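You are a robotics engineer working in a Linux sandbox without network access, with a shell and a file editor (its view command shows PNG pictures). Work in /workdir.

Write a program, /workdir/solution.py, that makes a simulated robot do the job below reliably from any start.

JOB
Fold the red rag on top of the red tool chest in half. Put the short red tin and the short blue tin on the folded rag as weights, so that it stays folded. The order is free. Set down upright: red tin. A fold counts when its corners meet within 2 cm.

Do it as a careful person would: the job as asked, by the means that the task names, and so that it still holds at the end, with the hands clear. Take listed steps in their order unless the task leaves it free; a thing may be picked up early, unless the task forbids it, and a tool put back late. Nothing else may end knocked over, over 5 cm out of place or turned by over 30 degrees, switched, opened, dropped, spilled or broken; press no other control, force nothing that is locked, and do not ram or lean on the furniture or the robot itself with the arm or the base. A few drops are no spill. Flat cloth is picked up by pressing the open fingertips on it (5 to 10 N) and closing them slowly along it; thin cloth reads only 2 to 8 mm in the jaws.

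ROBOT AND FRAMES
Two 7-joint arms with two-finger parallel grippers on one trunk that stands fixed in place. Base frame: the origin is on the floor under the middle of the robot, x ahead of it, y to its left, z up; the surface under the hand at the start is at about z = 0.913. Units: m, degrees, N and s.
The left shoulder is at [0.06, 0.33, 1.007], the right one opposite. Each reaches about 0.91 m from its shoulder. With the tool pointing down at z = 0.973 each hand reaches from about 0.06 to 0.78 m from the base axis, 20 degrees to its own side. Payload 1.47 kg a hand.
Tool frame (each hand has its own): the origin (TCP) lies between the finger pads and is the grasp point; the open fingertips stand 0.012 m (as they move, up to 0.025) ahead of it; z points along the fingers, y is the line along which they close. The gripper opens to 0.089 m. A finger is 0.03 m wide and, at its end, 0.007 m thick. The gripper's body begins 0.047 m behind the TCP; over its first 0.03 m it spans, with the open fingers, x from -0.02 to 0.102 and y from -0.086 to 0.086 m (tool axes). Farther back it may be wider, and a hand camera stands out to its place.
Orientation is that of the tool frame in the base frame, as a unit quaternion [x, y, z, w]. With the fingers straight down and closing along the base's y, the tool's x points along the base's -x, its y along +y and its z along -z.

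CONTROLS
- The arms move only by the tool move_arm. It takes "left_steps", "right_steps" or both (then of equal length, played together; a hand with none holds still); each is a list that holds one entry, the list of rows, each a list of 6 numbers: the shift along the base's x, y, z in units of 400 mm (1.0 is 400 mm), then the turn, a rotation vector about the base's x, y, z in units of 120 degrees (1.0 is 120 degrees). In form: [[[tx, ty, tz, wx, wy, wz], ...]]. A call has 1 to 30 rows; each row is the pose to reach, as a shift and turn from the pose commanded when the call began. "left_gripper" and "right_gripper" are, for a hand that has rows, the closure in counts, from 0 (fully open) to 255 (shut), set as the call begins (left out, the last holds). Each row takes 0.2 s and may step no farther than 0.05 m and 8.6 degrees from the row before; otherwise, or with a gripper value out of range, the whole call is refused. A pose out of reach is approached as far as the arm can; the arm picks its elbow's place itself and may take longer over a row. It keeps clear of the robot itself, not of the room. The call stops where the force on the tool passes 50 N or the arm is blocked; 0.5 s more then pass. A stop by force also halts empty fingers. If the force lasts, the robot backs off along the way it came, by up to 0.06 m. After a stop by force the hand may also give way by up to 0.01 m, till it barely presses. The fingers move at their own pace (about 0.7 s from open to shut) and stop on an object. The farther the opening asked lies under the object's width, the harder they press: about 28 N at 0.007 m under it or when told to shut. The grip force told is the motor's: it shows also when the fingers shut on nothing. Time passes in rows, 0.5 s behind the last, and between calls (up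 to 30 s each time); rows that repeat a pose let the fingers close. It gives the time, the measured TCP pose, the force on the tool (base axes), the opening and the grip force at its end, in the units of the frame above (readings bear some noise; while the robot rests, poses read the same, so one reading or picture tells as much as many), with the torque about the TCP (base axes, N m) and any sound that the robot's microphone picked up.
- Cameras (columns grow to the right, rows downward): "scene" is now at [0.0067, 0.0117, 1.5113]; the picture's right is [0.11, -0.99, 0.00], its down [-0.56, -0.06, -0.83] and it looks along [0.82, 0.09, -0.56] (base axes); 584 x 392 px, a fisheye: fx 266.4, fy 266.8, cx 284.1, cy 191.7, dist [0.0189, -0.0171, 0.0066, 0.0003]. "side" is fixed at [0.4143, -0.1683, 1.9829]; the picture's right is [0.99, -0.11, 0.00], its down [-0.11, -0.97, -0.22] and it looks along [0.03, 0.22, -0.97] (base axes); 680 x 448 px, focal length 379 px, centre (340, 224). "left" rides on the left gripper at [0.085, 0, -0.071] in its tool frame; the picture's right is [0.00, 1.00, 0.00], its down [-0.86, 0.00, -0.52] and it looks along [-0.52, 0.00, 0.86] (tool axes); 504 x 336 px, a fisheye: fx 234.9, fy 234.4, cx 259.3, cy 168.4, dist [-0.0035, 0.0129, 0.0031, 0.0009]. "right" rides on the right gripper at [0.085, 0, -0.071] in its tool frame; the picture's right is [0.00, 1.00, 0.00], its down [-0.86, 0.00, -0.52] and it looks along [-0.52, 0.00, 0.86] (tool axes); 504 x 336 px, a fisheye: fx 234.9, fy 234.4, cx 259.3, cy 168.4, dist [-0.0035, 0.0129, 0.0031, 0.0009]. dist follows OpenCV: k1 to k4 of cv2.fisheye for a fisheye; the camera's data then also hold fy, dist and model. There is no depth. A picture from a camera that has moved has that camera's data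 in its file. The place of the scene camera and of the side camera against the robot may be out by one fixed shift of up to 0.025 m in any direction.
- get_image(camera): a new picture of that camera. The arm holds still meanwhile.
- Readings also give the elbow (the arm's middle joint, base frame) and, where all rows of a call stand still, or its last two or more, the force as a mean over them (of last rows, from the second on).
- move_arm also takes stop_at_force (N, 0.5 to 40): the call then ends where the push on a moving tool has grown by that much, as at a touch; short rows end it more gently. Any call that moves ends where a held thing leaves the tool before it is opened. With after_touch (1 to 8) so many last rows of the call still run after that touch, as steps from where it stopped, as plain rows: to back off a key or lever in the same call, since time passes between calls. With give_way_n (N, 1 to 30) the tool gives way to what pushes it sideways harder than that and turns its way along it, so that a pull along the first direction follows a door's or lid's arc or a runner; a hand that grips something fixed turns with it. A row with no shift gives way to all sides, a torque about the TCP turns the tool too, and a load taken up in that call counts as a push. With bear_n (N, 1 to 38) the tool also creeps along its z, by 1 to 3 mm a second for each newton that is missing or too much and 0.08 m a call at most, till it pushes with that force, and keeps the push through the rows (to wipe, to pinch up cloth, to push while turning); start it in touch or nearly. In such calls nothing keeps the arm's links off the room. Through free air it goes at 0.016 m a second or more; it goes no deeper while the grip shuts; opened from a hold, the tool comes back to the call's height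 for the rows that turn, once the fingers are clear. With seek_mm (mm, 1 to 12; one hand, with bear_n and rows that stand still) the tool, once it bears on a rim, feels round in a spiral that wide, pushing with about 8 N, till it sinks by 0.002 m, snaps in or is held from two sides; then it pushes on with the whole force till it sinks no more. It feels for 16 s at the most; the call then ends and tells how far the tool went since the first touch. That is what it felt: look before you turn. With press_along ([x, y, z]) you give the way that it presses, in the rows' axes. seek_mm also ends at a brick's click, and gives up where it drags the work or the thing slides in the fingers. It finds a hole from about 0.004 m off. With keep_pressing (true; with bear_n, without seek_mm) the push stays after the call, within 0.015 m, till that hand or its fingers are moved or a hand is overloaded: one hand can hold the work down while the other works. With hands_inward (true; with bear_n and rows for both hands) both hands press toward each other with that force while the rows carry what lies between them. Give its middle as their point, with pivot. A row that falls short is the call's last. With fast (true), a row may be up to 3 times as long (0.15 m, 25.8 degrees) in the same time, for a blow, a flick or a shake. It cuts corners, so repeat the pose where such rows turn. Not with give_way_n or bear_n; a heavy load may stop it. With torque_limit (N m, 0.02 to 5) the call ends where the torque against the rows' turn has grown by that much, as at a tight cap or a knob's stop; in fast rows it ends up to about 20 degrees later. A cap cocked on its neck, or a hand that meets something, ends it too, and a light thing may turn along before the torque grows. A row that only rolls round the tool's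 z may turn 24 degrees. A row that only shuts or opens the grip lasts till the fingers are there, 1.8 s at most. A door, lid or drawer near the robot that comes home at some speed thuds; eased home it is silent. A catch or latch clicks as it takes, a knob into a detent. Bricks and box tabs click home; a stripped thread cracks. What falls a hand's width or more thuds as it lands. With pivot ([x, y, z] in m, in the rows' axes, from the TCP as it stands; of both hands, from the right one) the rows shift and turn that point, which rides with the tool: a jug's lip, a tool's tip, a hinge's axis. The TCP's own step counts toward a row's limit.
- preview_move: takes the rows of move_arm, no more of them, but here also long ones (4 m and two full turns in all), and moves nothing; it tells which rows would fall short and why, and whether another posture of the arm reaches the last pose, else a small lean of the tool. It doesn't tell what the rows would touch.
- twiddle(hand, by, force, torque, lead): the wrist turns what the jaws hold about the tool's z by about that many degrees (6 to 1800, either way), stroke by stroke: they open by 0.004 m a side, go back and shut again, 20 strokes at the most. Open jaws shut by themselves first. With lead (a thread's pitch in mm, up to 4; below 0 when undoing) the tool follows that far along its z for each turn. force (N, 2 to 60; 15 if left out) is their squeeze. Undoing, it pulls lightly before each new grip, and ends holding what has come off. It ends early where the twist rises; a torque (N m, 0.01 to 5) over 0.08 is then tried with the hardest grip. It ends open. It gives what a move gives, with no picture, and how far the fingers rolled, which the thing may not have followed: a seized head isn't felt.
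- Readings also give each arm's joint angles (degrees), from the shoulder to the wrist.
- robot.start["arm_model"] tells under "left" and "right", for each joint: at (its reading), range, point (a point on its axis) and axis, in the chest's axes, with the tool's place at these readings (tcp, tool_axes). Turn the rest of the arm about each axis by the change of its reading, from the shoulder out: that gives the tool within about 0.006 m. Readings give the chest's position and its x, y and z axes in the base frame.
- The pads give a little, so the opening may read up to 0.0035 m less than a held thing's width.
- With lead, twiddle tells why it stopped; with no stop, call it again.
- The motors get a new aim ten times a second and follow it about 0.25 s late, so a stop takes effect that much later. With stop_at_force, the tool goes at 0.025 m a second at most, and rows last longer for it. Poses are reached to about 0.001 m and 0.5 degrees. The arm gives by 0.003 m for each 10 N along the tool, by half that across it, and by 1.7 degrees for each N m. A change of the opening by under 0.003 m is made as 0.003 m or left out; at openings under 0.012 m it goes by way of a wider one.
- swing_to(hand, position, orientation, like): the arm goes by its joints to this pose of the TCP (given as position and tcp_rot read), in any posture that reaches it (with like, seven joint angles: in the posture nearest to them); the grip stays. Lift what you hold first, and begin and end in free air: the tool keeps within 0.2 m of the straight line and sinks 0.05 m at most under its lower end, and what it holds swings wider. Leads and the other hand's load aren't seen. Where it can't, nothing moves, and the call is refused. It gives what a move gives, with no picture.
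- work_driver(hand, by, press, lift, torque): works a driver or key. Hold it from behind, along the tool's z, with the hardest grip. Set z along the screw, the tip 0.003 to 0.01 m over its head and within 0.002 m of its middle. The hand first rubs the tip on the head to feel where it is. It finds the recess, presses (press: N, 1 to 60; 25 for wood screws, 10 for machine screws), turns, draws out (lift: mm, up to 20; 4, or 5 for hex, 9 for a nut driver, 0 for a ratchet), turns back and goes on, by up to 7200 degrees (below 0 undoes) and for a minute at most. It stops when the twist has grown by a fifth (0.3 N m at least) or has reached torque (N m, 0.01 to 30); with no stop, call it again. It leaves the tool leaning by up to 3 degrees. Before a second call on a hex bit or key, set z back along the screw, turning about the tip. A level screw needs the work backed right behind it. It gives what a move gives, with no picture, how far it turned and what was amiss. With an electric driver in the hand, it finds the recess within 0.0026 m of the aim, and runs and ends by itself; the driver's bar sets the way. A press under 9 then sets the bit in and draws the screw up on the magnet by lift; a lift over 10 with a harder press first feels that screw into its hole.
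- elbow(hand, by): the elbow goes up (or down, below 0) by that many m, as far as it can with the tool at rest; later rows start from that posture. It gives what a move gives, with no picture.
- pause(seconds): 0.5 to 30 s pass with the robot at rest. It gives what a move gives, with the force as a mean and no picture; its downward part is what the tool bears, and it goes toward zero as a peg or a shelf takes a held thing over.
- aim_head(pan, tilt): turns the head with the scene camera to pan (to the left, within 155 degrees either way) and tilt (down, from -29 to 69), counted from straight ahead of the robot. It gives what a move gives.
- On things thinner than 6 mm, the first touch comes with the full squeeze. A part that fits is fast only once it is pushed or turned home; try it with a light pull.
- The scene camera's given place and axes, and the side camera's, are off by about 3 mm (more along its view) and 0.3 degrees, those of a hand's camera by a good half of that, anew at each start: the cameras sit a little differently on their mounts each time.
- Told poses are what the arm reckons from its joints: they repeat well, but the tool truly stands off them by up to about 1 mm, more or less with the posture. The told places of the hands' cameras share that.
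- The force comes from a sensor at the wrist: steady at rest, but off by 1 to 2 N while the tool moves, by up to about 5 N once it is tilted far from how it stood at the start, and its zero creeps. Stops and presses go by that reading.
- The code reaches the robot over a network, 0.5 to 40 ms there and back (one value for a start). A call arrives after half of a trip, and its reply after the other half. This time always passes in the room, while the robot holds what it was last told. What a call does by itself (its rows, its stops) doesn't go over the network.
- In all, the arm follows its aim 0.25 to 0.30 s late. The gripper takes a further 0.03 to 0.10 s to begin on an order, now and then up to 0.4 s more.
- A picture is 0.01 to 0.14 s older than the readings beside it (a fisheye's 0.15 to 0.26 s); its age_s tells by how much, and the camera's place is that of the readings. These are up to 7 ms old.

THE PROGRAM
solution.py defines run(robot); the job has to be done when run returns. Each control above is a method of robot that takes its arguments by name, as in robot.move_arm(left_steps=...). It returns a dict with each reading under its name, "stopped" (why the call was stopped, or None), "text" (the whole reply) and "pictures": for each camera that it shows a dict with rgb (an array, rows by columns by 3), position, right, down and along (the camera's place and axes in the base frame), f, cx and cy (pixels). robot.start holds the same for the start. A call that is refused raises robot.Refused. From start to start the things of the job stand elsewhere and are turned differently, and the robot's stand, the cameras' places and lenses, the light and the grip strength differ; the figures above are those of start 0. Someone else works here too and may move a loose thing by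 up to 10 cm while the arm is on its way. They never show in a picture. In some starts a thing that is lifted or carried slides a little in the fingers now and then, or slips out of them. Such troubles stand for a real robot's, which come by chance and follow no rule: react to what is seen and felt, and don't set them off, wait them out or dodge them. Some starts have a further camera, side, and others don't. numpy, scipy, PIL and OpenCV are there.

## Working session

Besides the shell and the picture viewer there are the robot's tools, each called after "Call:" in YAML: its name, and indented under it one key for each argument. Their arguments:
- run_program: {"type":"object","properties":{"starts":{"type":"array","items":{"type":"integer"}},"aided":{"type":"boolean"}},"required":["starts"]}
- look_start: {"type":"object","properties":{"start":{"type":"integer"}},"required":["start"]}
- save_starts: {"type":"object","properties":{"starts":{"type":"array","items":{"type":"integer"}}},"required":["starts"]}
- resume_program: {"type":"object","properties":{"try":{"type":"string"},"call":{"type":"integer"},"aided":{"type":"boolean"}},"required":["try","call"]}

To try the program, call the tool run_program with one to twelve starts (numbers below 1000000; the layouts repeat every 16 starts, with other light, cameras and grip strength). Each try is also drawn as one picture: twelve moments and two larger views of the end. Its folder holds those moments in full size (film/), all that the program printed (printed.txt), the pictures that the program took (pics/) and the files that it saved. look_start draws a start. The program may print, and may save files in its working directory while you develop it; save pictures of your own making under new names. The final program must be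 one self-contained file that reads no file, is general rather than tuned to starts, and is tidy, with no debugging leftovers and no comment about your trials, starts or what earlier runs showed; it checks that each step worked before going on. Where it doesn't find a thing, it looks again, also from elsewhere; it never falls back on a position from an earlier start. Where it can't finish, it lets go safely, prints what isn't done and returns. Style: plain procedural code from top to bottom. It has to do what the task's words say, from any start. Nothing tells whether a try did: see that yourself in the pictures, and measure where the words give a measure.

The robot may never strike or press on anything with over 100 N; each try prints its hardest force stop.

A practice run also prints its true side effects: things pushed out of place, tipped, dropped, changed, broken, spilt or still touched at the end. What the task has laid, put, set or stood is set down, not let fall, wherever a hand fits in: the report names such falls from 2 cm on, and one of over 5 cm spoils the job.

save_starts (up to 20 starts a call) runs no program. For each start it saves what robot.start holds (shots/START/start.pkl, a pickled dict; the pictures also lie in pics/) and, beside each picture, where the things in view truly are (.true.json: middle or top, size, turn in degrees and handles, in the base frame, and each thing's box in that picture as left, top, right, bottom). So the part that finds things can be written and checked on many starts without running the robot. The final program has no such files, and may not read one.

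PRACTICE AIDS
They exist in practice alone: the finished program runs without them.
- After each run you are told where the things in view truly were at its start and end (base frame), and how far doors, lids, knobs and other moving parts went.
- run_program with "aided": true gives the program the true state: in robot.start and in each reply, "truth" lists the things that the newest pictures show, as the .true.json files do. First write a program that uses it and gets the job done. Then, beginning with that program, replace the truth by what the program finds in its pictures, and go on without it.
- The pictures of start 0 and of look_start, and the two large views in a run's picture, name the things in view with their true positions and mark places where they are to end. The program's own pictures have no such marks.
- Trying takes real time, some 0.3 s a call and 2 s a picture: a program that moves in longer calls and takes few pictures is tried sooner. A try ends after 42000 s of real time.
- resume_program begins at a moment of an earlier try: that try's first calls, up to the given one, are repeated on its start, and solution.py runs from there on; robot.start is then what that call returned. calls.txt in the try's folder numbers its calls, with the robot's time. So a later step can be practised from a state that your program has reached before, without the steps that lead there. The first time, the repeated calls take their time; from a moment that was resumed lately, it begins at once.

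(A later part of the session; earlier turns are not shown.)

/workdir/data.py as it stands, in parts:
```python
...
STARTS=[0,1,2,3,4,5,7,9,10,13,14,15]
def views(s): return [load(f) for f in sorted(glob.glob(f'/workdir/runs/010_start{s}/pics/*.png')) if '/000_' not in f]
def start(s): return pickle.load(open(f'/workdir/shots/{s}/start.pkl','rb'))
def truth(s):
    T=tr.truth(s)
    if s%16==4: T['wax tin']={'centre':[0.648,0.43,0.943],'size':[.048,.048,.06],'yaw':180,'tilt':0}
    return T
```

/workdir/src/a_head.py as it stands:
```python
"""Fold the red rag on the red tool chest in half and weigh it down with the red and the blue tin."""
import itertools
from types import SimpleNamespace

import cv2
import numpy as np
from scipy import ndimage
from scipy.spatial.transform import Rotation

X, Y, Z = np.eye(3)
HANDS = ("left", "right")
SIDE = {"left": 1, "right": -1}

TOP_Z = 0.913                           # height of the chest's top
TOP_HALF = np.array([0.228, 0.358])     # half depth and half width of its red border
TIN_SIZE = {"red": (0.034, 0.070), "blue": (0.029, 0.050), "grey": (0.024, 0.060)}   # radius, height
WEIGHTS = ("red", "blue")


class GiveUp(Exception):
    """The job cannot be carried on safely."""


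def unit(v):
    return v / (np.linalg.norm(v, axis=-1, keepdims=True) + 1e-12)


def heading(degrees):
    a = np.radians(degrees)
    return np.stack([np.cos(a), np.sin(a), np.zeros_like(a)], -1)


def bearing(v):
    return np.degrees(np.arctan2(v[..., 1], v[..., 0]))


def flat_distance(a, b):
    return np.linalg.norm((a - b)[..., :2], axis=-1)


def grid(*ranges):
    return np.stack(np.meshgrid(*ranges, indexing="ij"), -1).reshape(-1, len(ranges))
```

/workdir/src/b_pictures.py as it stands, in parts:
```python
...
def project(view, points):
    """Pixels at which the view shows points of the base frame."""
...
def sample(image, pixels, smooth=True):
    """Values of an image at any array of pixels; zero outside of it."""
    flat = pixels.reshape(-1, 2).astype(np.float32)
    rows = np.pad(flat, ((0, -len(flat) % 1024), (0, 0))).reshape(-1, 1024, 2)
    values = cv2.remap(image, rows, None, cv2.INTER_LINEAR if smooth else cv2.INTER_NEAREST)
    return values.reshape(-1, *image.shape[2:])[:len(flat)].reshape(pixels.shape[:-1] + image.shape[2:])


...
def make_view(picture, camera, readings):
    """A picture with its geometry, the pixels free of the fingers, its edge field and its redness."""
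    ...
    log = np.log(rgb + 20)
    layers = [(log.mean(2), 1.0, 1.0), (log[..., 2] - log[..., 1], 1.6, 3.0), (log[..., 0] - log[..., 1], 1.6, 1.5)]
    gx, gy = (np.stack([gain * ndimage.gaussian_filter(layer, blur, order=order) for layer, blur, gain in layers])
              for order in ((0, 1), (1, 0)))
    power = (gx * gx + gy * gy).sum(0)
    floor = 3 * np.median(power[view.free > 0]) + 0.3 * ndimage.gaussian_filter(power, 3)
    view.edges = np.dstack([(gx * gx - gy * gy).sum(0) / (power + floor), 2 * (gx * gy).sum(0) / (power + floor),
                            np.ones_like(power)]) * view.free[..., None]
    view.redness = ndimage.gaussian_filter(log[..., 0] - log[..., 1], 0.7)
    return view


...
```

```bash
cd /workdir && cat dev/lib0.py dev/mk.py dev/e5.py && cat t1.py cam.py data.py tr.py mont.py show.py crop.py
```

```text
import numpy as np, cv2, pickle
from scipy.spatial.transform import Rotation as Rot
HANDS=('left','right')
S={}
def note(r):
    S.update({k:v for k,v in r.items() if k!='pictures'}); return r
def pose(h): return np.array(S[h+'_position']),Rot.from_quat(S[h+'_tcp_rot'])
DOWN=Rot.from_quat([0,1,0,0])
def tool(yaw,lean=0):
    return Rot.from_euler('z',yaw,degrees=True)*Rot.from_euler('y',-lean,degrees=True)*DOWN
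def rows_of(h,poses):
    p0,r0=pose(h)
    return [[list(map(float,np.r_[(np.array(p)-p0)/0.4,(r*r0.inv()).as_rotvec(degrees=True)/120])) for p,r in poses]]
def line(a,b,n):
    w=(b[1]*a[1].inv()).as_rotvec()
    return [(a[0]+(np.array(b[0])-a[0])*t,Rot.from_rotvec(w*t)*a[1]) for t in np.arange(1,n+1)/n]
def play(robot,paths,grip={},**kw):
    n=len(next(iter(paths.values())))
    for i in range(0,n,30):
        a={h+'_steps':rows_of(h,p[i:i+30]) for h,p in paths.items()}
        a.update({h+'_gripper':int(g) for h,g in grip.items()})
        r=note(robot.move_arm(**a,**kw))
        if r['stopped']: print('STOP',r['stopped']); break
    return r
def go(robot,goals,grip={},step=0.04,turn=7,nmin=1,**kw):
    n=nmin
    for h,(p,r) in goals.items():
        p0,r0=pose(h); n=max(n,int(np.ceil(np.linalg.norm(p-p0)/step)),int(np.ceil(np.degrees((r*r0.inv()).magnitude())/turn)))
    return play(robot,{h:line(pose(h),g,n) for h,g in goals.items()},grip,**kw)
def counts(gap): return int(np.clip(round(255*(1-gap/0.089)),0,255))
def truth(name,r=None):
    for t in (r or S).get('truth',[]) if not isinstance((r or S).get('truth'),dict) else (r or S)['truth']['things']:
        if t['name']==name: return t
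def brief(tag):
    print(tag,'t',S['time_s'],*[(h[0],S[h+'_position'],S[h+'_force'],S[h+'_finger_gap'],S[h+'_grip_force']) for h in HANDS])
# mk.py lib exp : concatenates, with a table from start pose to start number
import sys,glob,pickle
K={}
for f in glob.glob('/workdir/shots/*/start.pkl'):
    d=pickle.load(open(f,'rb')); K[int(f.split('/')[-2])]=d['left_position']+d['right_position']
s=''.join(open('/workdir/dev/'+a).read()+'\n' for a in sys.argv[1:])
s+=f"KEYS={K}\ndef start_no(robot):\n    p=np.array(robot.start['left_position']+robot.start['right_position'])\n    return min(KEYS,key=lambda k:np.abs(p-KEYS[k]).sum())\n"
open('/workdir/solution.py','w').write(s)
Z=np.array([0,0,1.])
def tipose(tip,R): return (tip-0.025*R.apply(Z),R)
def leaned(yaw,d,lean): return Rot.from_rotvec(np.cross(d,Z)*np.radians(lean))*tool(yaw)
VAR={4:(0.023,0.014,0.028,0.014,0.022,0.04,0.025,0),
20:(0.023,0.030,0.028,0.014,0.022,0.04,0.025,0),
36:(0.023,0.045,0.028,0.014,0.022,0.04,0.025,0),
52:(0.023,0.060,0.028,0.014,0.022,0.04,0.025,0),
68:(0.023,0.014,0.028,0.014,0.022,0.04,0.025,1),
84:(0.023,0.030,0.030,0.022,0.014,0.04,0.010,1),
100:(0.023,0.030,0.028,0.014,0.022,0.0,0.03,0),
116:(0.027,0.037,0.028,0.014,0.022,0.04,0.025,1)}
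def run(robot):
    note(robot.start)
    inner,inset,short,zr,og,fw,rise,sim=VAR[start_no(robot)]; gap=inner+0.01
    a,b,c,d=np.array(truth('shop rag')['corners'])
    F={'left':d,'right':a}; N={'left':c,'right':b}
    note(robot.aim_head(pan=0,tilt=48))
    u=(b+c-a-d);u/=np.linalg.norm(u); v=np.cross(Z,u)
    def rep(tag,cam):
        r=robot.get_image(camera=cam); t=truth('shop rag',r); c=np.array(t['own_corners']); B=np.array([u,v,Z])
        f=lambda a:np.round(B@a*1000).astype(int).tolist()
        print(tag,*f(c[1]-c[0]),'|',*f(c[2]-c[3]),'moved',f(c[0]-N['left'])[0],f(c[3]-N['right'])[0],*([S[h+'_finger_gap'] for h in HANDS] if tag=='up' else []))
        return c
    yaw=np.degrees(np.arctan2(u[1],u[0]))
    sg={'left':1,'right':-1}; lean={'left':0,'right':20}
    G={h:F[h]+u*(inner-gap/2)-sg[h]*v*inset for h in HANDS}
    yy=90 if inset<0.02 else 270
    R={h:tool(yaw+sg[h]*yy) for h in HANDS}
    if yy>90: go(robot,{h:(pose(h)[0],tool(sg[h]*150)) for h in HANDS})
    go(robot,{h:tipose(G[h]+0.12*Z,R[h]) for h in HANDS},grip={h:counts(gap) for h in HANDS})
    go(robot,{h:tipose(G[h]+0.006*Z,R[h]) for h in HANDS})
    go(robot,{h:pose(h) for h in HANDS},nmin=8,bear_n=7)
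    go(robot,{h:pose(h) for h in HANDS},nmin=8,bear_n=7,grip={h:255 for h in HANDS})
    P={h:pose(h)[0]-0.025*Z for h in HANDS}
    def arc(a,T):
        return {h:[tipose(P[h]+(T[h]-P[h])*s+Z*min(0.25*s,0.2*(1-s),0.09),leaned(yaw+sg[h]*yy,u,lean[h]*s)) for s in a] for h in HANDS}
    def target(a,b): return {h:c-u*short-sg[h]*v*inset+zr*Z for h,c in zip(HANDS,(a,b))}
    T=target(N['left']-0.016*u,N['right']-0.016*u)
    play(robot,arc(np.linspace(0,0.6,19)[1:],T)); c=rep('up','left')
    T=target(c[0],c[3])
    play(robot,arc(np.linspace(0.6,1,16)[1:],T)); c=rep('down','left'); robot.get_image(camera='right')
    if not sim: go(robot,{h:pose(h) for h in HANDS},grip={h:counts(og) for h in HANDS},nmin=2); rep('open','left')
    go(robot,{h:(pose(h)[0]+fw*u+rise*Z,pose(h)[1]) for h in HANDS},step=0.007,grip={h:counts(og) for h in HANDS})
    go(robot,{h:(pose(h)[0]+0.03*Z,pose(h)[1]) for h in HANDS})
    c=rep('end','left'); robot.pause(seconds=10); rep('later','right')
import time
from data import *
import data
exec(open('src/a_head.py').read()+open('src/b_pictures.py').read()+open('src/d_tins.py').read())
CT=np.array([[0,1,0],[-0.8555,0,-0.5178],[-0.5178,0,0.8555]])
def fake(p,gap=0.089):
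    cam=p['file'].split('_')[-1][:-4]
    R={h+k:v for h in HANDS for k,v in(('_position',[0,0,9]),('_tcp_rot',[0,1,0,0]),('_finger_gap',gap))}
    if cam in HANDS:
        M=np.array([p['right'],p['down'],p['along']]).T@CT; r=Rotation.from_matrix(M)
        R[cam+'_tcp_rot']=r.as_quat(); R[cam+'_position']=p['position']-r.apply([0.085,0,-0.071])
    return make_view(p,cam,R)
if __name__=='__main__':
  for s in STARTS:
    V=[fake(p) for p in views(s)[:5]]; T=truth(s); c=T["mechanic's chest top"]['top']
    if s==13: save('a.png',mont([np.clip(v.rgb*(0.5+v.free[...,None]),0,255).astype(np.uint8) for v in V[2:5]]+[np.uint8(v.edges*127+128) for v in V[2:5]],3))
    t0=time.time(); out=[]
    for k,n in(('red','paste tin'),('blue','tips tin'),('grey','wax tin')):
        r,h=TIN_SIZE[k]
        G=grid(np.arange(-0.21,0.21,0.005)+c[0],np.arange(-0.34,0.34,0.005)+c[1],[TOP_Z+h/2])
        sc=outline_score(V,G,np.tile(Z,(len(G),1)),r,h,16)
        f=lambda P:outline_score(V,np.c_[P,np.full(len(P),TOP_Z+h/2)],np.tile(Z,(len(P),1)),r,h)
        tc=np.array(T[n]['centre']); near=flat_distance(G,tc)<0.01
        anyt=np.any([flat_distance(G,np.array(T[m]['centre']))<0.06 for m in T if 'tin' in m],0)
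        b,v=climb(f,G[near][sc[near].argmax(),:2],[.002,.002]); b2,v2=climb(f,G[~near][sc[~near].argmax(),:2],[.002,.002]); b3,v3=climb(f,G[~anyt][sc[~anyt].argmax(),:2],[.002,.002])
        g=lambda P:np.array([outline_score(V,np.array([[*p[:2],TOP_Z+p[3]/2]]),Z[None],p[2],p[3])[0] for p in P])
        b4,v4=climb(g,[*b,r,h],[.001,.001,.001,.002],2)
        out.append(f'{k} {v:.2f}({sc[near].max():.2f}) err {np.round((b-tc[:2])*1000)} f {v2:.2f} {v3:.2f} rh {np.round(b4[2:]*1000,1)}')
    print(s,' | '.join(out),round(time.time()-t0))
import numpy as np,cv2,json,glob,pickle
from mont import *
def load(f):
    d=json.load(open(f[:-4]+'.json')); d['rgb']=cv2.imread(f)[...,::-1].copy(); d['file']=f
    for k in('position','right','down','along'): d[k]=np.array(d[k])
    return d
def project(p,X):
    c=(X-p['position'])@np.array([p['right'],p['down'],p['along']]).T
    r=np.hypot(c[...,0],c[...,1])+1e-9; t=np.arctan2(r,c[...,2])
    if p.get('model')=='fisheye':
        k=p['dist'];t2=t*t; s=t*(1+t2*(k[0]+t2*(k[1]+t2*(k[2]+t2*k[3]))))/r
    else: s=1/c[...,2]
    return np.stack([p['cx']+p['f']*s*c[...,0],p['cy']+p.get('fy',p['f'])*s*c[...,1]],-1)
def ortho(p,z,o,u,v,a,b,res):
    A,B=np.meshgrid(np.arange(*a,res),np.arange(*b,res))
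    X=np.array([o[0],o[1],z])+A[...,None]*np.r_[u[:2],0]+B[...,None]*np.r_[v[:2],0]
    q=project(p,X).astype(np.float32)
    return cv2.remap(p['rgb'],q[...,0],q[...,1],cv2.INTER_LINEAR)
from cam import *
import tr
STARTS=[0,1,2,3,4,5,7,9,10,13,14,15]
def views(s): return [load(f) for f in sorted(glob.glob(f'/workdir/runs/010_start{s}/pics/*.png')) if '/000_' not in f]
def start(s): return pickle.load(open(f'/workdir/shots/{s}/start.pkl','rb'))
def truth(s):
    T=tr.truth(s)
    if s%16==4: T['wax tin']={'centre':[0.648,0.43,0.943],'size':[.048,.048,.06],'yaw':180,'tilt':0}
    return T
import json,glob,pickle,sys
def truth(s):
    T={}
    for f in glob.glob(f'shots/{s}/pics/*.true.json'):
        d=json.load(open(f))
        d=d if isinstance(d,list) else d.get('things',d)
        for t in d: T.setdefault(t['name'],t)
    return T
if __name__=='__main__':
  for s in range(20):
    d=pickle.load(open(f'shots/{s}/start.pkl','rb'))
    print(s,list(d['pictures']),d['left_position'],d['right_position'],d['chest position'],d['head pan, tilt'])
    for n,t in truth(s).items():
        if 'hex' in n: continue
        print('   ',{k:v for k,v in t.items() if k not in('box','handles')})
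import pickle,cv2,numpy as np,sys
def mont(ims,cols):
    h=max(i.shape[0] for i in ims);w=max(i.shape[1] for i in ims)
    rows=(len(ims)+cols-1)//cols
    M=np.zeros((rows*h,cols*w,3),np.uint8)
    for k,i in enumerate(ims): M[k//cols*h:k//cols*h+i.shape[0],k%cols*w:k%cols*w+i.shape[1]]=i
    return M
def save(n,i): cv2.imwrite('/workdir/my/'+n,i[...,::-1])
if __name__=='__main__':
  for cam in ['left','scene','side']:
    ims=[]
    for s in range(16):
        d=pickle.load(open(f'shots/{s}/start.pkl','rb'))
        i=d['pictures'][cam]['rgb'].copy(); cv2.putText(i,str(s),(10,30),0,1,(255,255,0),2); ims.append(i)
    save(cam+'.png',mont(ims,4))
import sys,cv2,glob,numpy as np
from mont import *
# show.py out cols scale files...
out,cols,sc=sys.argv[1],int(sys.argv[2]),float(sys.argv[3])
ims=[]
for f in sys.argv[4:]:
    i=cv2.imread(f)[...,::-1]; i=cv2.resize(i,None,fx=sc,fy=sc,interpolation=cv2.INTER_CUBIC if sc>1 else cv2.INTER_AREA).copy()
    cv2.putText(i,f.split('/')[-1][:-4],(5,15),0,0.5,(255,255,0),1); ims.append(i)
save(out+'.png',mont(ims,cols))
import sys,cv2,glob,numpy as np
from mont import *
# crop.py out cols scale x0,y0,x1,y1 files...
out,cols,sc=sys.argv[1],int(sys.argv[2]),float(sys.argv[3]); x0,y0,x1,y1=map(int,sys.argv[4].split(','))
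ims=[]
for f in sys.argv[5:]:
    i=cv2.imread(f)[y0:y1,x0:x1,::-1]; i=cv2.resize(i,None,fx=sc,fy=sc,interpolation=cv2.INTER_CUBIC); i=(255*(i/255)**0.7).astype(np.uint8).copy()
    cv2.putText(i,f.split('/')[-1][:-4],(5,15),0,0.5,(255,255,0),1); ims.append(i)
save(out+'.png',mont(ims,cols))
```

```bash
cd /workdir && ls runs/010_start3/pics/*.png && python3 show.py a 3 1 $(ls runs/010_start3/pics/*.png) && cat dev/d1.py; nproc; python3 tr.py | grep -v "cabinet" | head -30 | cut -c1-260
```

```text
runs/010_start3/pics/000_left.png
runs/010_start3/pics/000_right.png
runs/010_start3/pics/000_scene.png
runs/010_start3/pics/000_side.png
runs/010_start3/pics/004_right.png
runs/010_start3/pics/009_left.png
runs/010_start3/pics/013_left.png
runs/010_start3/pics/016_left.png
runs/010_start3/pics/019_left.png
runs/010_start3/pics/023_left.png
runs/010_start3/pics/026_left.png
runs/010_start3/pics/030_left.png
runs/010_start3/pics/033_left.png
runs/010_start3/pics/034_scene.png
Z=np.array([0,0,1.])
def run(robot):
    note(robot.start)
    cx,cy,_=truth("mechanic's chest top")['top']
    note(robot.aim_head(pan=8,tilt=50))
    def at(h,x,y,z,yaw,lean):
        g=(np.array([cx+x,cy+y,z]),tool(yaw,lean))
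        go(robot,{h:g}); go(robot,{h:g}); return robot.get_image(camera=h)
    at('right',-0.08,-0.17,1.17,0,10)
    go(robot,{'right':(np.array([0.33,-0.35,1.15]),tool(-20,0))})
    at('left',-0.13,0.08,1.15,0,0)
    at('left',-0.13,0.28,1.15,25,0)
    at('left',0.06,0.28,1.10,25,15)
    at('left',0.06,0.08,1.10,0,15)
    at('left',0.06,0.15,1.08,90,0)
    at('left',-0.08,0.15,1.08,90,0)
    at('left',-0.05,0.2,1.10,190,0)
    at('left',0.04,0.3,1.08,280,0)
    robot.get_image(camera='scene')
2
0 ['scene', 'right', 'left', 'side'] [0.3264, 0.2161, 1.2268] [0.3878, -0.055, 1.2239] [-0.0, 0.0001, 1.0071] [6.1, 34.1]
    {'name': 'shop rag', 'centre': [0.569, -0.051, 0.914], 'corners': [[0.476, -0.241, 0.914], [0.761, -0.14, 0.914], [0.665, 0.149, 0.914], [0.38, 0.048, 0.914]], 'top_z': 0.916, 'own_corners': [[0.665, 0.149, 0.914], [0.38, 0.048, 0.914], [0.476, -0.241, 0.9
    {'name': "mechanic's chest top", 'top': [0.57, 0.1, 0.913], 'size': [0.66, 0.4], 'yaw': -90.0}
    {'name': 'paste tin', 'centre': [0.683, 0.319, 0.948], 'size': [0.068, 0.068, 0.07], 'yaw': -74.0, 'tilt': 0, 'foot_top_z': [0.913, 0.983]}
    {'name': 'tips tin', 'centre': [0.418, 0.42, 0.938], 'size': [0.058, 0.058, 0.05], 'yaw': 65.0, 'tilt': 0, 'foot_top_z': [0.913, 0.963]}
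    {'name': 'wax tin', 'centre': [0.53, 0.411, 0.943], 'size': [0.048, 0.048, 0.06], 'yaw': 180.0, 'tilt': 0, 'foot_top_z': [0.913, 0.973]}
    {'name': 'mechanic chest wrenches drawer', 'centre': [0.496, 0.1, 0.836], 'moves': 'slides', 'axis': [-1.0, 0.0, 0.0], 'now': 0.0, 'shut_open': [0.0, 0.344]}
1 ['scene', 'right', 'left', 'side'] [0.3431, 0.189, 1.1671] [0.3792, -0.097, 1.2026] [0.0001, -0.0, 1.0071] [17.9, 49.9]
    {'name': 'shop rag', 'centre': [0.569, -0.101, 0.914], 'corners': [[0.476, -0.291, 0.914], [0.761, -0.19, 0.914], [0.665, 0.099, 0.914], [0.38, -0.002, 0.914]], 'top_z': 0.916, 'own_corners': [[0.665, 0.099, 0.914], [0.38, -0.002, 0.914], [0.476, -0.291, 0
    {'name': "mechanic's chest top", 'top': [0.57, 0.05, 0.913], 'size': [0.66, 0.4], 'yaw': -90.0}
    {'name': 'paste tin', 'centre': [0.401, 0.363, 0.948], 'size': [0.068, 0.068, 0.07], 'yaw': -100.0, 'tilt': 0, 'foot_top_z': [0.913, 0.983]}
    {'name': 'tips tin', 'centre': [0.769, 0.361, 0.938], 'size': [0.058, 0.058, 0.05], 'yaw': -4.0, 'tilt': 0, 'foot_top_z': [0.913, 0.963]}
    {'name': 'wax tin', 'centre': [0.61, 0.33, 0.943], 'size': [0.048, 0.048, 0.06], 'yaw': 180.0, 'tilt': 0, 'foot_top_z': [0.913, 0.973]}
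    {'name': 'mechanic chest wrenches drawer', 'centre': [0.496, 0.05, 0.836], 'moves': 'slides', 'axis': [-1.0, 0.0, 0.0], 'now': 0.0, 'shut_open': [0.0, 0.344]}
2 ['scene', 'right', 'left', 'side'] [0.3473, 0.1819, 1.2312] [0.3644, -0.1435, 1.1945] [-0.0001, -0.0, 1.007] [-1.1, 59.5]
    {'name': 'shop rag', 'centre': [0.569, -0.051, 0.914], 'corners': [[0.476, -0.241, 0.914], [0.761, -0.14, 0.914], [0.665, 0.149, 0.914], [0.38, 0.048, 0.914]], 'top_z': 0.916, 'own_corners': [[0.665, 0.149, 0.914], [0.38, 0.048, 0.914], [0.476, -0.241, 0.9
    {'name': "mechanic's chest top", 'top': [0.57, 0.1, 0.913], 'size': [0.66, 0.4], 'yaw': -90.0}
    {'name': 'paste tin', 'centre': [0.526, 0.225, 0.948], 'size': [0.068, 0.068, 0.07], 'yaw': 21.0, 'tilt': 0, 'foot_top_z': [0.913, 0.983]}
    {'name': 'tips tin', 'centre': [0.671, 0.225, 0.938], 'size': [0.058, 0.058, 0.05], 'yaw': 174.0, 'tilt': 0, 'foot_top_z': [0.913, 0.963]}
    {'name': 'mechanic chest wrenches drawer', 'centre': [0.496, 0.1, 0.836], 'moves': 'slides', 'axis': [-1.0, 0.0, 0.0], 'now': 0.0, 'shut_open': [0.0, 0.344]}
    {'name': 'wax tin', 'centre': [0.602, 0.38, 0.943], 'size': [0.048, 0.048, 0.06], 'yaw': 180.0, 'tilt': 0, 'foot_top_z': [0.913, 0.973]}
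3 ['scene', 'right', 'left', 'side'] [0.3514, 0.173, 1.2047] [0.3797, -0.0961, 1.1865] [-0.0001, 0.0001, 1.007] [23.9, 56.5]
    {'name': 'shop rag', 'centre': [0.519, -0.101, 0.914], 'corners': [[0.426, -0.291, 0.914], [0.711, -0.19, 0.914], [0.615, 0.099, 0.914], [0.33, -0.002, 0.914]], 'top_z': 0.916, 'own_corners': [[0.615, 0.099, 0.914], [0.33, -0.002, 0.914], [0.426, -0.291, 0
    {'name': "mechanic's chest top", 'top': [0.52, 0.05, 0.913], 'size': [0.66, 0.4], 'yaw': -90.0}
    {'name': 'paste tin', 'centre': [0.677, 0.201, 0.948], 'size': [0.068, 0.068, 0.07], 'yaw': 113.0, 'tilt': 90, 'foot_top_z': [0.903, 0.993]}
    {'name': 'tips tin', 'centre': [0.69, 0.131, 0.938], 'size': [0.058, 0.058, 0.05], 'yaw': 175.0, 'tilt': 0, 'foot_top_z': [0.913, 0.963]}
    {'name': 'mechanic chest wrenches drawer', 'centre': [0.446, 0.05, 0.836], 'moves': 'slides', 'axis': [-1.0, 0.0, 0.0], 'now': 0.0, 'shut_open': [0.0, 0.344]}
    {'name': 'wax tin', 'centre': [0.613, 0.33, 0.943], 'size': [0.048, 0.048, 0.06], 'yaw': 180.0, 'tilt': 0, 'foot_top_z': [0.913, 0.973]}
4 ['scene', 'right', 'left', 'side'] [0.3317, 0.2082, 1.2217] [0.3756, -0.1102, 1.2138] [-0.0, 0.0002, 1.0071] [1.7, 27.4]
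    {'name': 'shop rag', 'centre': [0.569, -0.001, 0.914], 'corners': [[0.476, -0.191, 0.914], [0.761, -0.09, 0.914], [0.665, 0.199, 0.914], [0.38, 0.098, 0.914]], 'top_z': 0.916, 'own_corners': [[0.665, 0.199, 0.914], [0.38, 0.098, 0.914], [0.476, -0.191, 0.9
```

View /workdir/my/a.png

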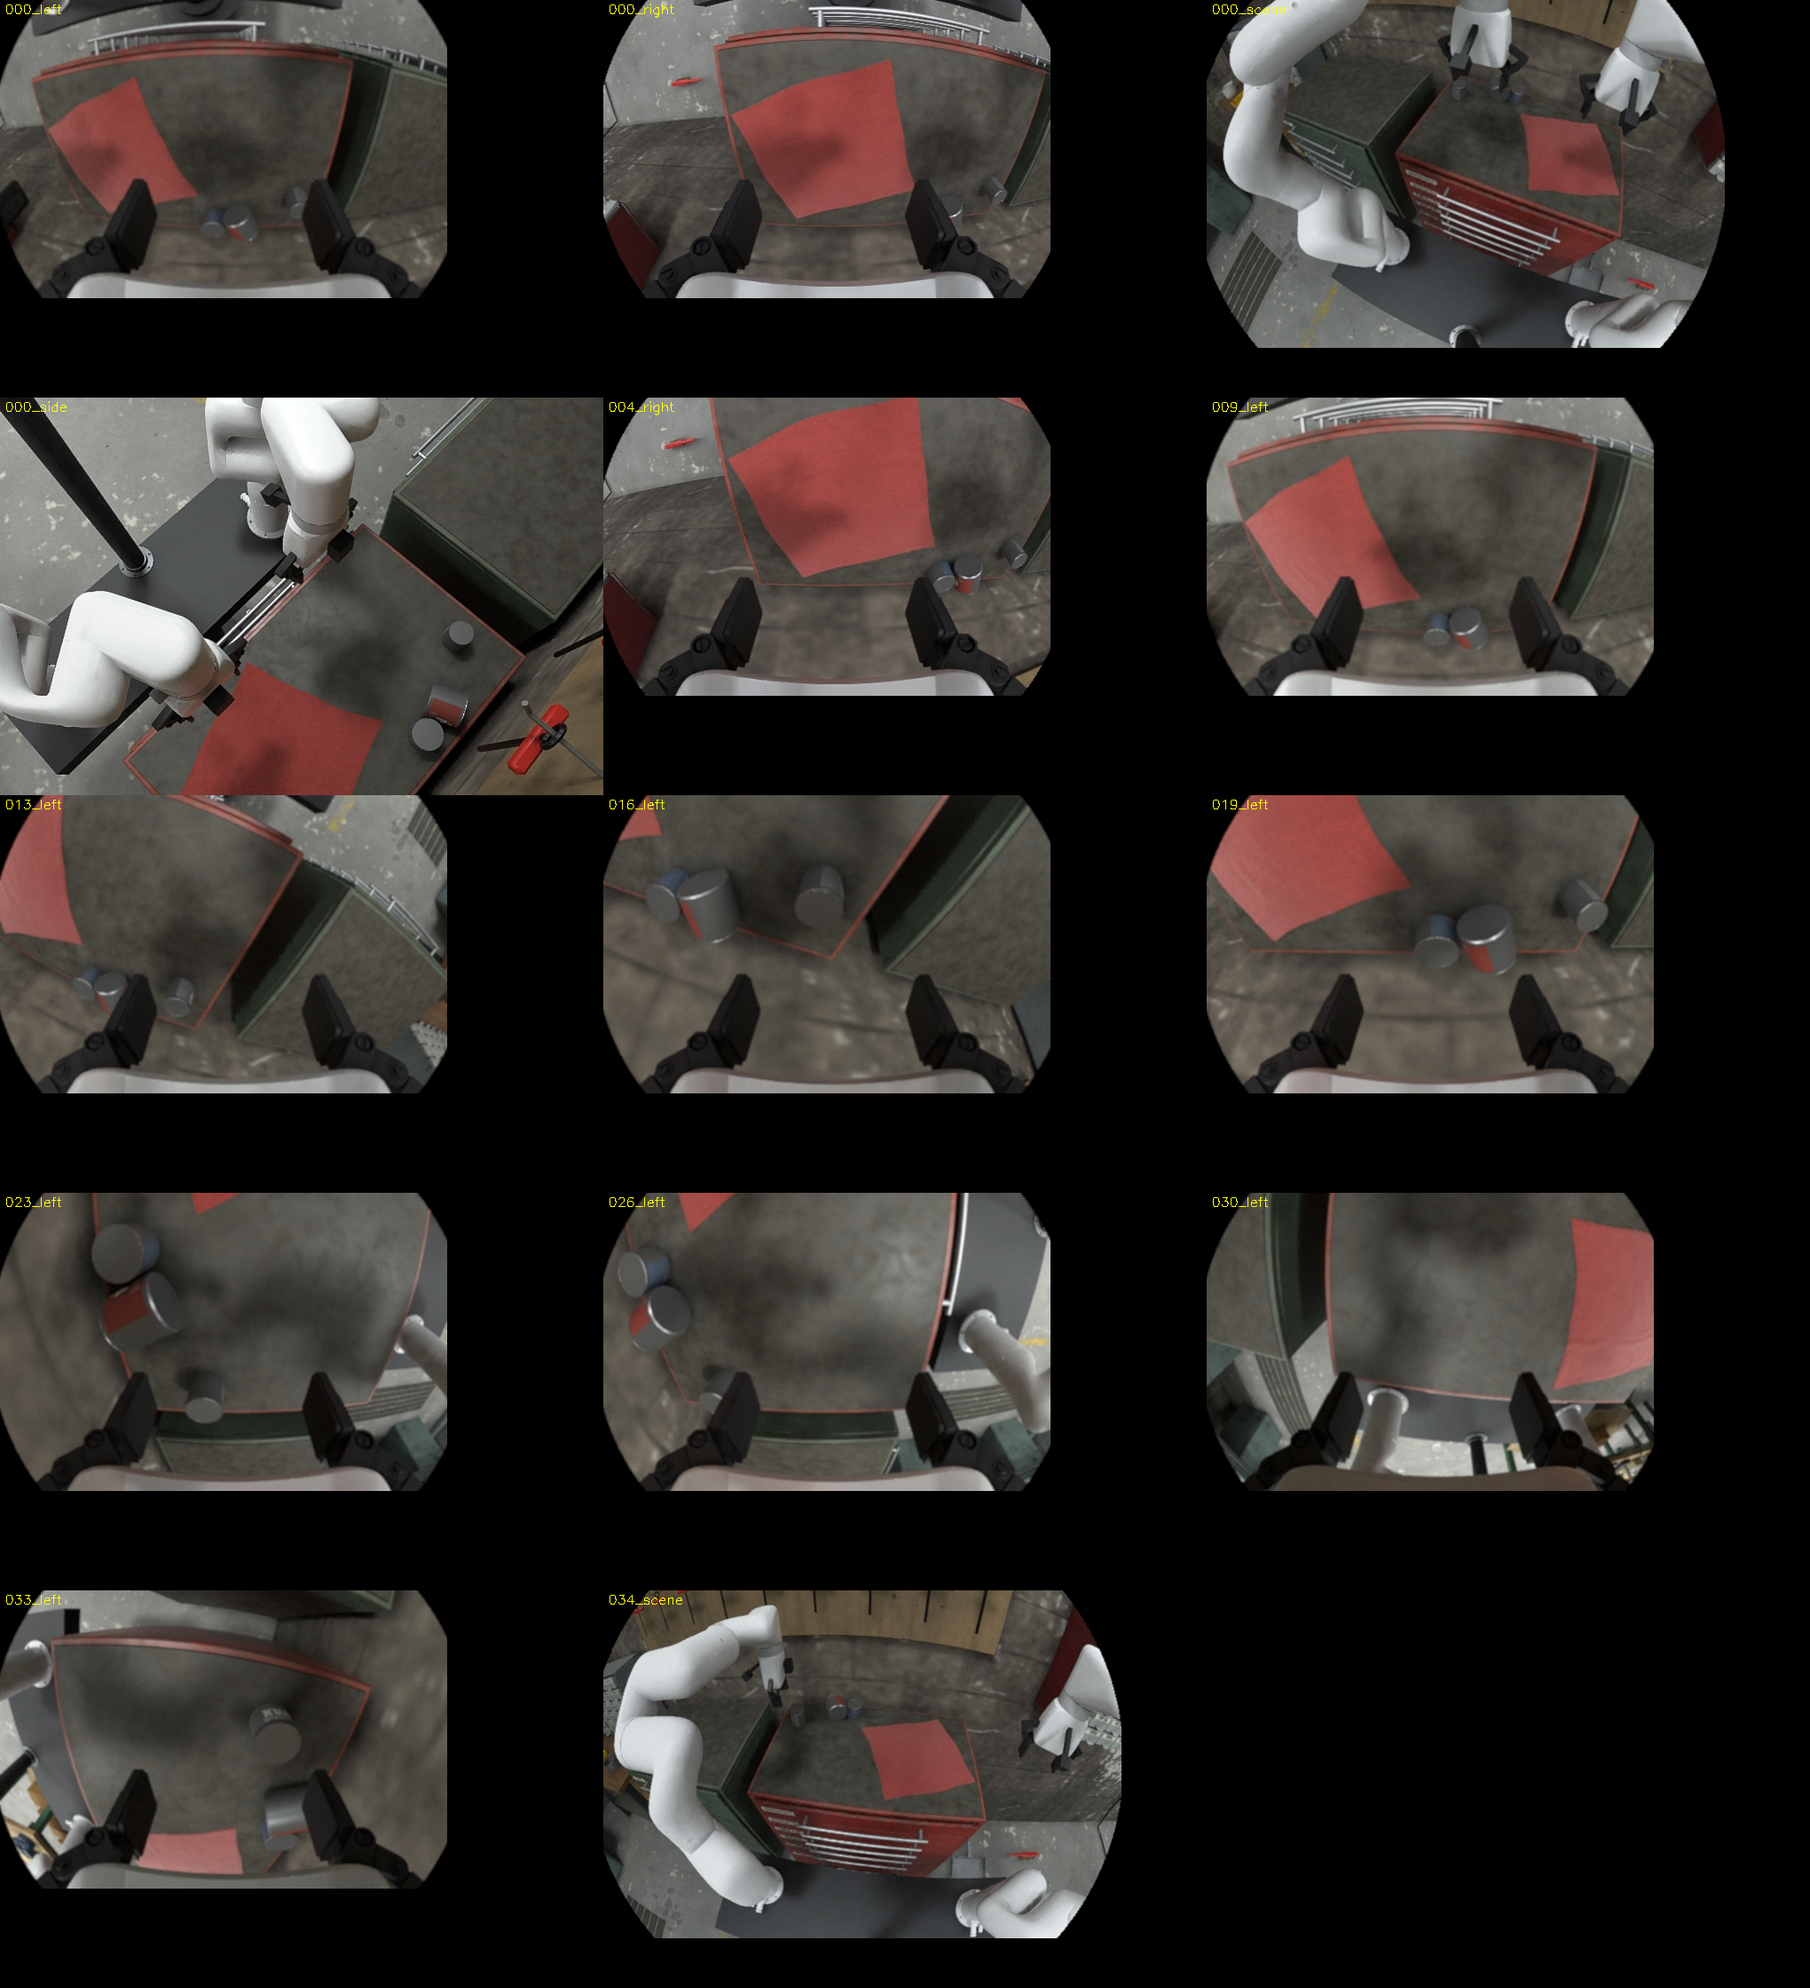

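```bash
cd /workdir && ls runs/009_start4/pics/*.png runs/009_start68/pics/*.png runs/007_start4/pics/*.png | grep -v 000_ | tr '\n' ' ' && python3 show.py a 3 1 $(ls runs/009_start4/pics/*.png | grep -v 000_)
```

```text
runs/007_start4/pics/008_left.png runs/007_start4/pics/010_left.png runs/007_start4/pics/011_right.png runs/007_start4/pics/012_scene.png runs/007_start4/pics/014_left.png runs/007_start4/pics/015_right.png runs/007_start4/pics/016_scene.png runs/007_start4/pics/018_left.png runs/007_start4/pics/020_left.png runs/007_start4/pics/024_left.png runs/007_start4/pics/025_right.png runs/007_start4/pics/030_left.png runs/007_start4/pics/032_left.png runs/007_start4/pics/038_right.png runs/009_start4/pics/009_left.png runs/009_start4/pics/012_left.png runs/009_start4/pics/013_right.png runs/009_start4/pics/015_left.png runs/009_start4/pics/018_left.png runs/009_start4/pics/021_right.png runs/009_start68/pics/009_left.png runs/009_start68/pics/012_left.png runs/009_start68/pics/013_right.png runs/009_start68/pics/016_left.png runs/009_start68/pics/019_right.png 
```

View /workdir/my/a.png

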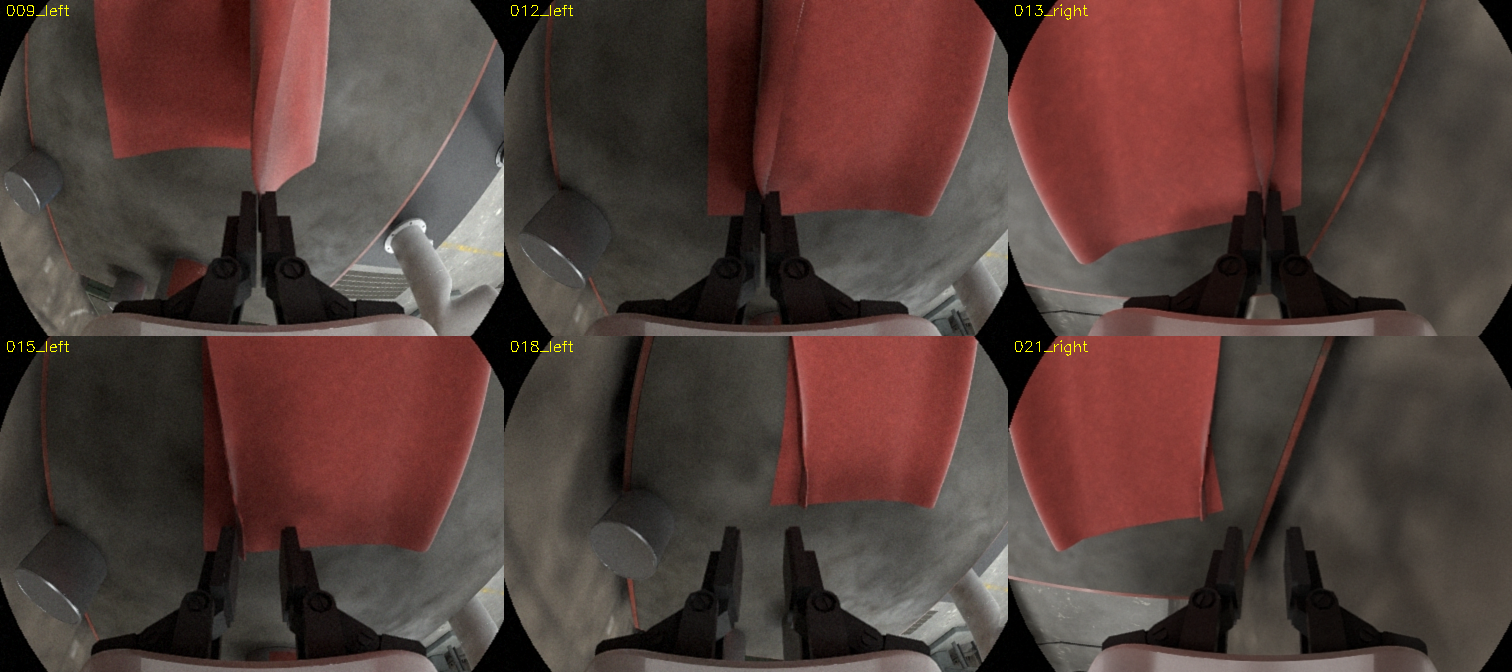

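```bash
cd /workdir && python3 - <<'E'
s=open('src/b_pictures.py').read()
s=s.replace('''    view.redness = ndimage.gaussian_filter(log[..., 0] - log[..., 1], 0.7)
''','''
    # Redness: 1 on red things whatever their shade, a half on their outline, 0 on the grey mat.
    excess = ndimage.gaussian_filter(rgb[..., 0] - 1.1 * rgb[..., 1], 0.7)
    view.redness = np.clip(excess / np.maximum(ndimage.maximum_filter(excess, 7), 24), 0, 1)
''')
open('src/b_pictures.py','w').write(s)
E
cat > src/c_rag.py <<'E'
# ---------------------------------------------------------------- finding the chest and the rag

def redness_at(views, points):
    """Redness at points, near views counting most; NaN where no view shows them."""
    total, weight = np.zeros((2, *points.shape[:-1]))
    for view in views:
        pixels = project(view, points)
        share = sample(view.free, pixels) / np.linalg.norm(points - view.position, axis=-1) ** 6
        total += share * sample(view.redness, pixels)
        weight += share
    return total / np.where(weight > 0, weight, np.nan)


def patch(centre, yaw, half, step):
    """Level lattice of points round a centre."""
    a, b = (np.arange(-h, h, step) for h in half)
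    return centre + a[:, None, None] * heading(yaw) + b[:, None] * heading(yaw + 90)


def find_top(views):
    """Centre and turn of the chest's top, from the red border round its grey mat."""
    step = 0.003
    points = patch(np.array([0.55, 0, TOP_Z]), 0, (0.5, 0.85), step)
    redness = np.nan_to_num(redness_at(views, points)).astype(np.float32)
    offsets = patch(np.zeros(3), 0, TOP_HALF + 0.11, step)
    best = None
    for yaw in np.arange(-20, 20.1, 1):
        outside = np.maximum(np.abs(offsets @ heading(yaw)) - TOP_HALF[0],
                             np.abs(offsets @ heading(yaw + 90)) - TOP_HALF[1])
        border, mat = np.abs(outside) < 0.003, np.abs(outside + 0.012) < 0.005
        match = cv2.matchTemplate(redness, np.float32(border / border.sum() - mat / mat.sum()), cv2.TM_CCORR)
        if best is None or match.max() > best.score:
            corner = points[np.unravel_index(match.argmax(), match.shape)]
            best = SimpleNamespace(centre=corner - offsets[0, 0], yaw=yaw, score=match.max())
    return best if best.score > 0.2 else None


def on_top(top, points):
    """Coordinates on the chest's top: toward its back, toward its left."""
    return (points - top.centre) @ heading(np.array([top.yaw, top.yaw + 90])).T


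def red_outline(views, points, allowed=True):
    """Outline of the largest red patch on a lattice, which of its points are real edge, and its cell count."""
    redness = redness_at(views, points)
    red = ndimage.binary_opening((redness > 0.5) & allowed, iterations=2)
    contours, _ = cv2.findContours(red.astype(np.uint8), cv2.RETR_EXTERNAL, cv2.CHAIN_APPROX_NONE)
    if not contours:
        return np.zeros((0, 3)), np.zeros(0, bool), 0
    contour = max(contours, key=cv2.contourArea)
    columns, rows = contour[:, 0].T
    unseen = ndimage.binary_dilation(np.isnan(redness), iterations=2, border_value=1)
    return points[rows, columns], ~unseen[rows, columns], cv2.contourArea(contour)


def find_rag(views, top):
    """The four corners of the rag's outline, anticlockwise, and its area."""
    step = 0.0015
    outline, _, cells = red_outline(views, patch(top.centre + CLOTH * Z, top.yaw, TOP_HALF - 0.007, step))
    if cells * step ** 2 < 0.02:
        return None
    yaw = cv2.minAreaRect(np.float32(outline[:, :2] * 1000))[2]
    corners = outline[(outline @ heading(yaw + 45 + 90 * np.arange(4)).T).argmax(0)]
    return SimpleNamespace(corners=corners, area=cells * step ** 2)


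def sharpen_corner(view, top, guess, sides):
    """A corner of the rag from close by, where lines fitted to its two edges cross; sides point along these."""
    points = patch(guess, 0, (0.06, 0.06), 0.0005)
    outline, real, _ = red_outline([view], points, (np.abs(on_top(top, points)) < TOP_HALF - 0.007).all(-1))
    if real.sum() < 40:
        return None
    local = (outline[real] - guess) @ np.transpose(sides)
    corner = local[local.sum(1).argmin()]
    for _ in range(2):
        lines = []
        for k in (0, 1):
            along, across = (local - corner)[:, k], (local - corner)[:, 1 - k]
            near = (along > 0.004) & (along < 0.03) & (np.abs(across) < 0.5 * along)
            if near.sum() < 16:
                return None
            lines.append(np.polyfit(along[near], across[near], 1))
        corner = corner + np.linalg.solve([[-lines[0][0], 1], [1, -lines[1][0]]], [lines[0][1], lines[1][1]])
    return guess + corner @ sides
E
sed -i 's/^WEIGHTS = /CLOTH = 0.002                           # thickness of the rag\nWEIGHTS = /' src/a_head.py
cat > lib.py <<'E'
import time,sys
from data import *
import data
for f in sorted(glob.glob('/workdir/src/*.py')): exec(open(f).read())
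CT=np.array([[0,1,0],[-0.8555,0,-0.5178],[-0.5178,0,0.8555]])
def fake(p,gap=0.089):
    cam=p['file'].split('_')[-1][:-4]
    R={h+k:v for h in HANDS for k,v in(('_position',[0,0,9]),('_tcp_rot',[0,1,0,0]),('_finger_gap',gap))}
    if cam in HANDS:
        M=np.array([p['right'],p['down'],p['along']]).T@CT; r=Rotation.from_matrix(M)
        R[cam+'_tcp_rot']=r.as_quat(); R[cam+'_position']=p['position']-r.apply([0.085,0,-0.071])
    return make_view(p,cam,R)
mm=lambda a:np.round(np.array(a)*1000,1).tolist()
E
cat > t2.py <<'E'
from lib import *
for s in list(range(22))+[36,37,52,53,68,69,84,85,100,116]:
    d=start(s); V=[make_view(d['pictures'][h],h,d) for h in HANDS]; T=truth(s); t0=time.time()
    top=find_top(V); c=np.array(T["mechanic's chest top"]['top'])
    out=f'{s} {mm(top.centre-c)[:2]} {top.yaw} {top.score:.2f} {time.time()-t0:.1f}s'
    if s in STARTS:
        V+= [fake(p) for p in views(s)[:5]]
        rag=find_rag(V,top); tc=np.array(T['shop rag']['corners'])
        out+=f' area {rag.area:.4f} '+str([mm((k-tc[flat_distance(tc,k).argmin()])[:2]) for k in rag.corners])
        if s==0:
            # border profile
            for ax,sg in((0,1),(0,-1),(1,1),(1,-1)):
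                e=np.eye(3); P=c+sg*(TOP_HALF[ax]+np.arange(-0.012,0.0121,0.002))[:,None,None]*e[ax]+np.linspace(-.15,.15,50)[:,None]*e[1-ax]
                print(ax,sg,np.round(np.nanmean(redness_at(V,P),1),1))
    print(out)
E
python3 t2.py
```

```text
0 1 [0.8 0.9 0.8 0.7 0.4 0.2 0.1 0.1 0.  0.  0.  0.  0. ]
0 -1 [0.  0.  0.1 0.4 0.7 0.9 0.9 0.8 0.7 0.7 0.7 0.8 0.8]
1 1 [0.4 0.6 0.6 0.5 0.3 0.1 0.1 0.1 0.1 0.1 0.1 0.1 0.1]
1 -1 [0.2 0.3 0.6 0.8 0.9 0.8 0.6 0.4 0.2 0.1 0.1 0.1 0.1]
0 [-2.0, 4.0] 0.0 0.21 0.4s area 0.0889 [[-4.5, -4.5], [-1.5, -4.0], [0.0, 0.0], [-6.0, -0.5]]
1 [1.0, 3.0] 0.0 0.22 0.4s area 0.0884 [[-4.5, -2.5], [1.5, -3.5], [1.5, 2.0], [-4.5, 1.5]]
2 [-2.0, 1.0] 1.0 0.29 0.3s area 0.0896 [[-3.8, -1.4], [-0.6, -2.8], [-1.6, 1.3], [-4.8, -0.3]]
3 [0.0, 3.0] 0.0 0.22 0.3s area 0.0882 [[-5.5, -4.0], [0.5, -5.0], [0.5, 0.5], [-7.0, -1.5]]
4 [-2.0, -1.0] 0.0 0.31 0.3s area 0.0889 [[-4.5, -3.5], [0.0, -4.5], [1.5, -0.5], [-6.0, -2.5]]
5 [3.0, 1.0] 1.0 0.21 0.3s area 0.0882 [[-1.7, -4.4], [1.5, -4.4], [3.4, 1.3], [-4.3, -0.3]]
6 [-2.0, 2.0] 1.0 0.36 0.2sTraceback (most recent call last):
  File "/workdir/t2.py", line 5, in <module>
    out=f'{s} {mm(top.centre-c)[:2]} {top.yaw} {top.score:.2f} {time.time()-t0:.1f}s'
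                  ^^^^^^^^^^
AttributeError: 'NoneType' object has no attribute 'centre'
```

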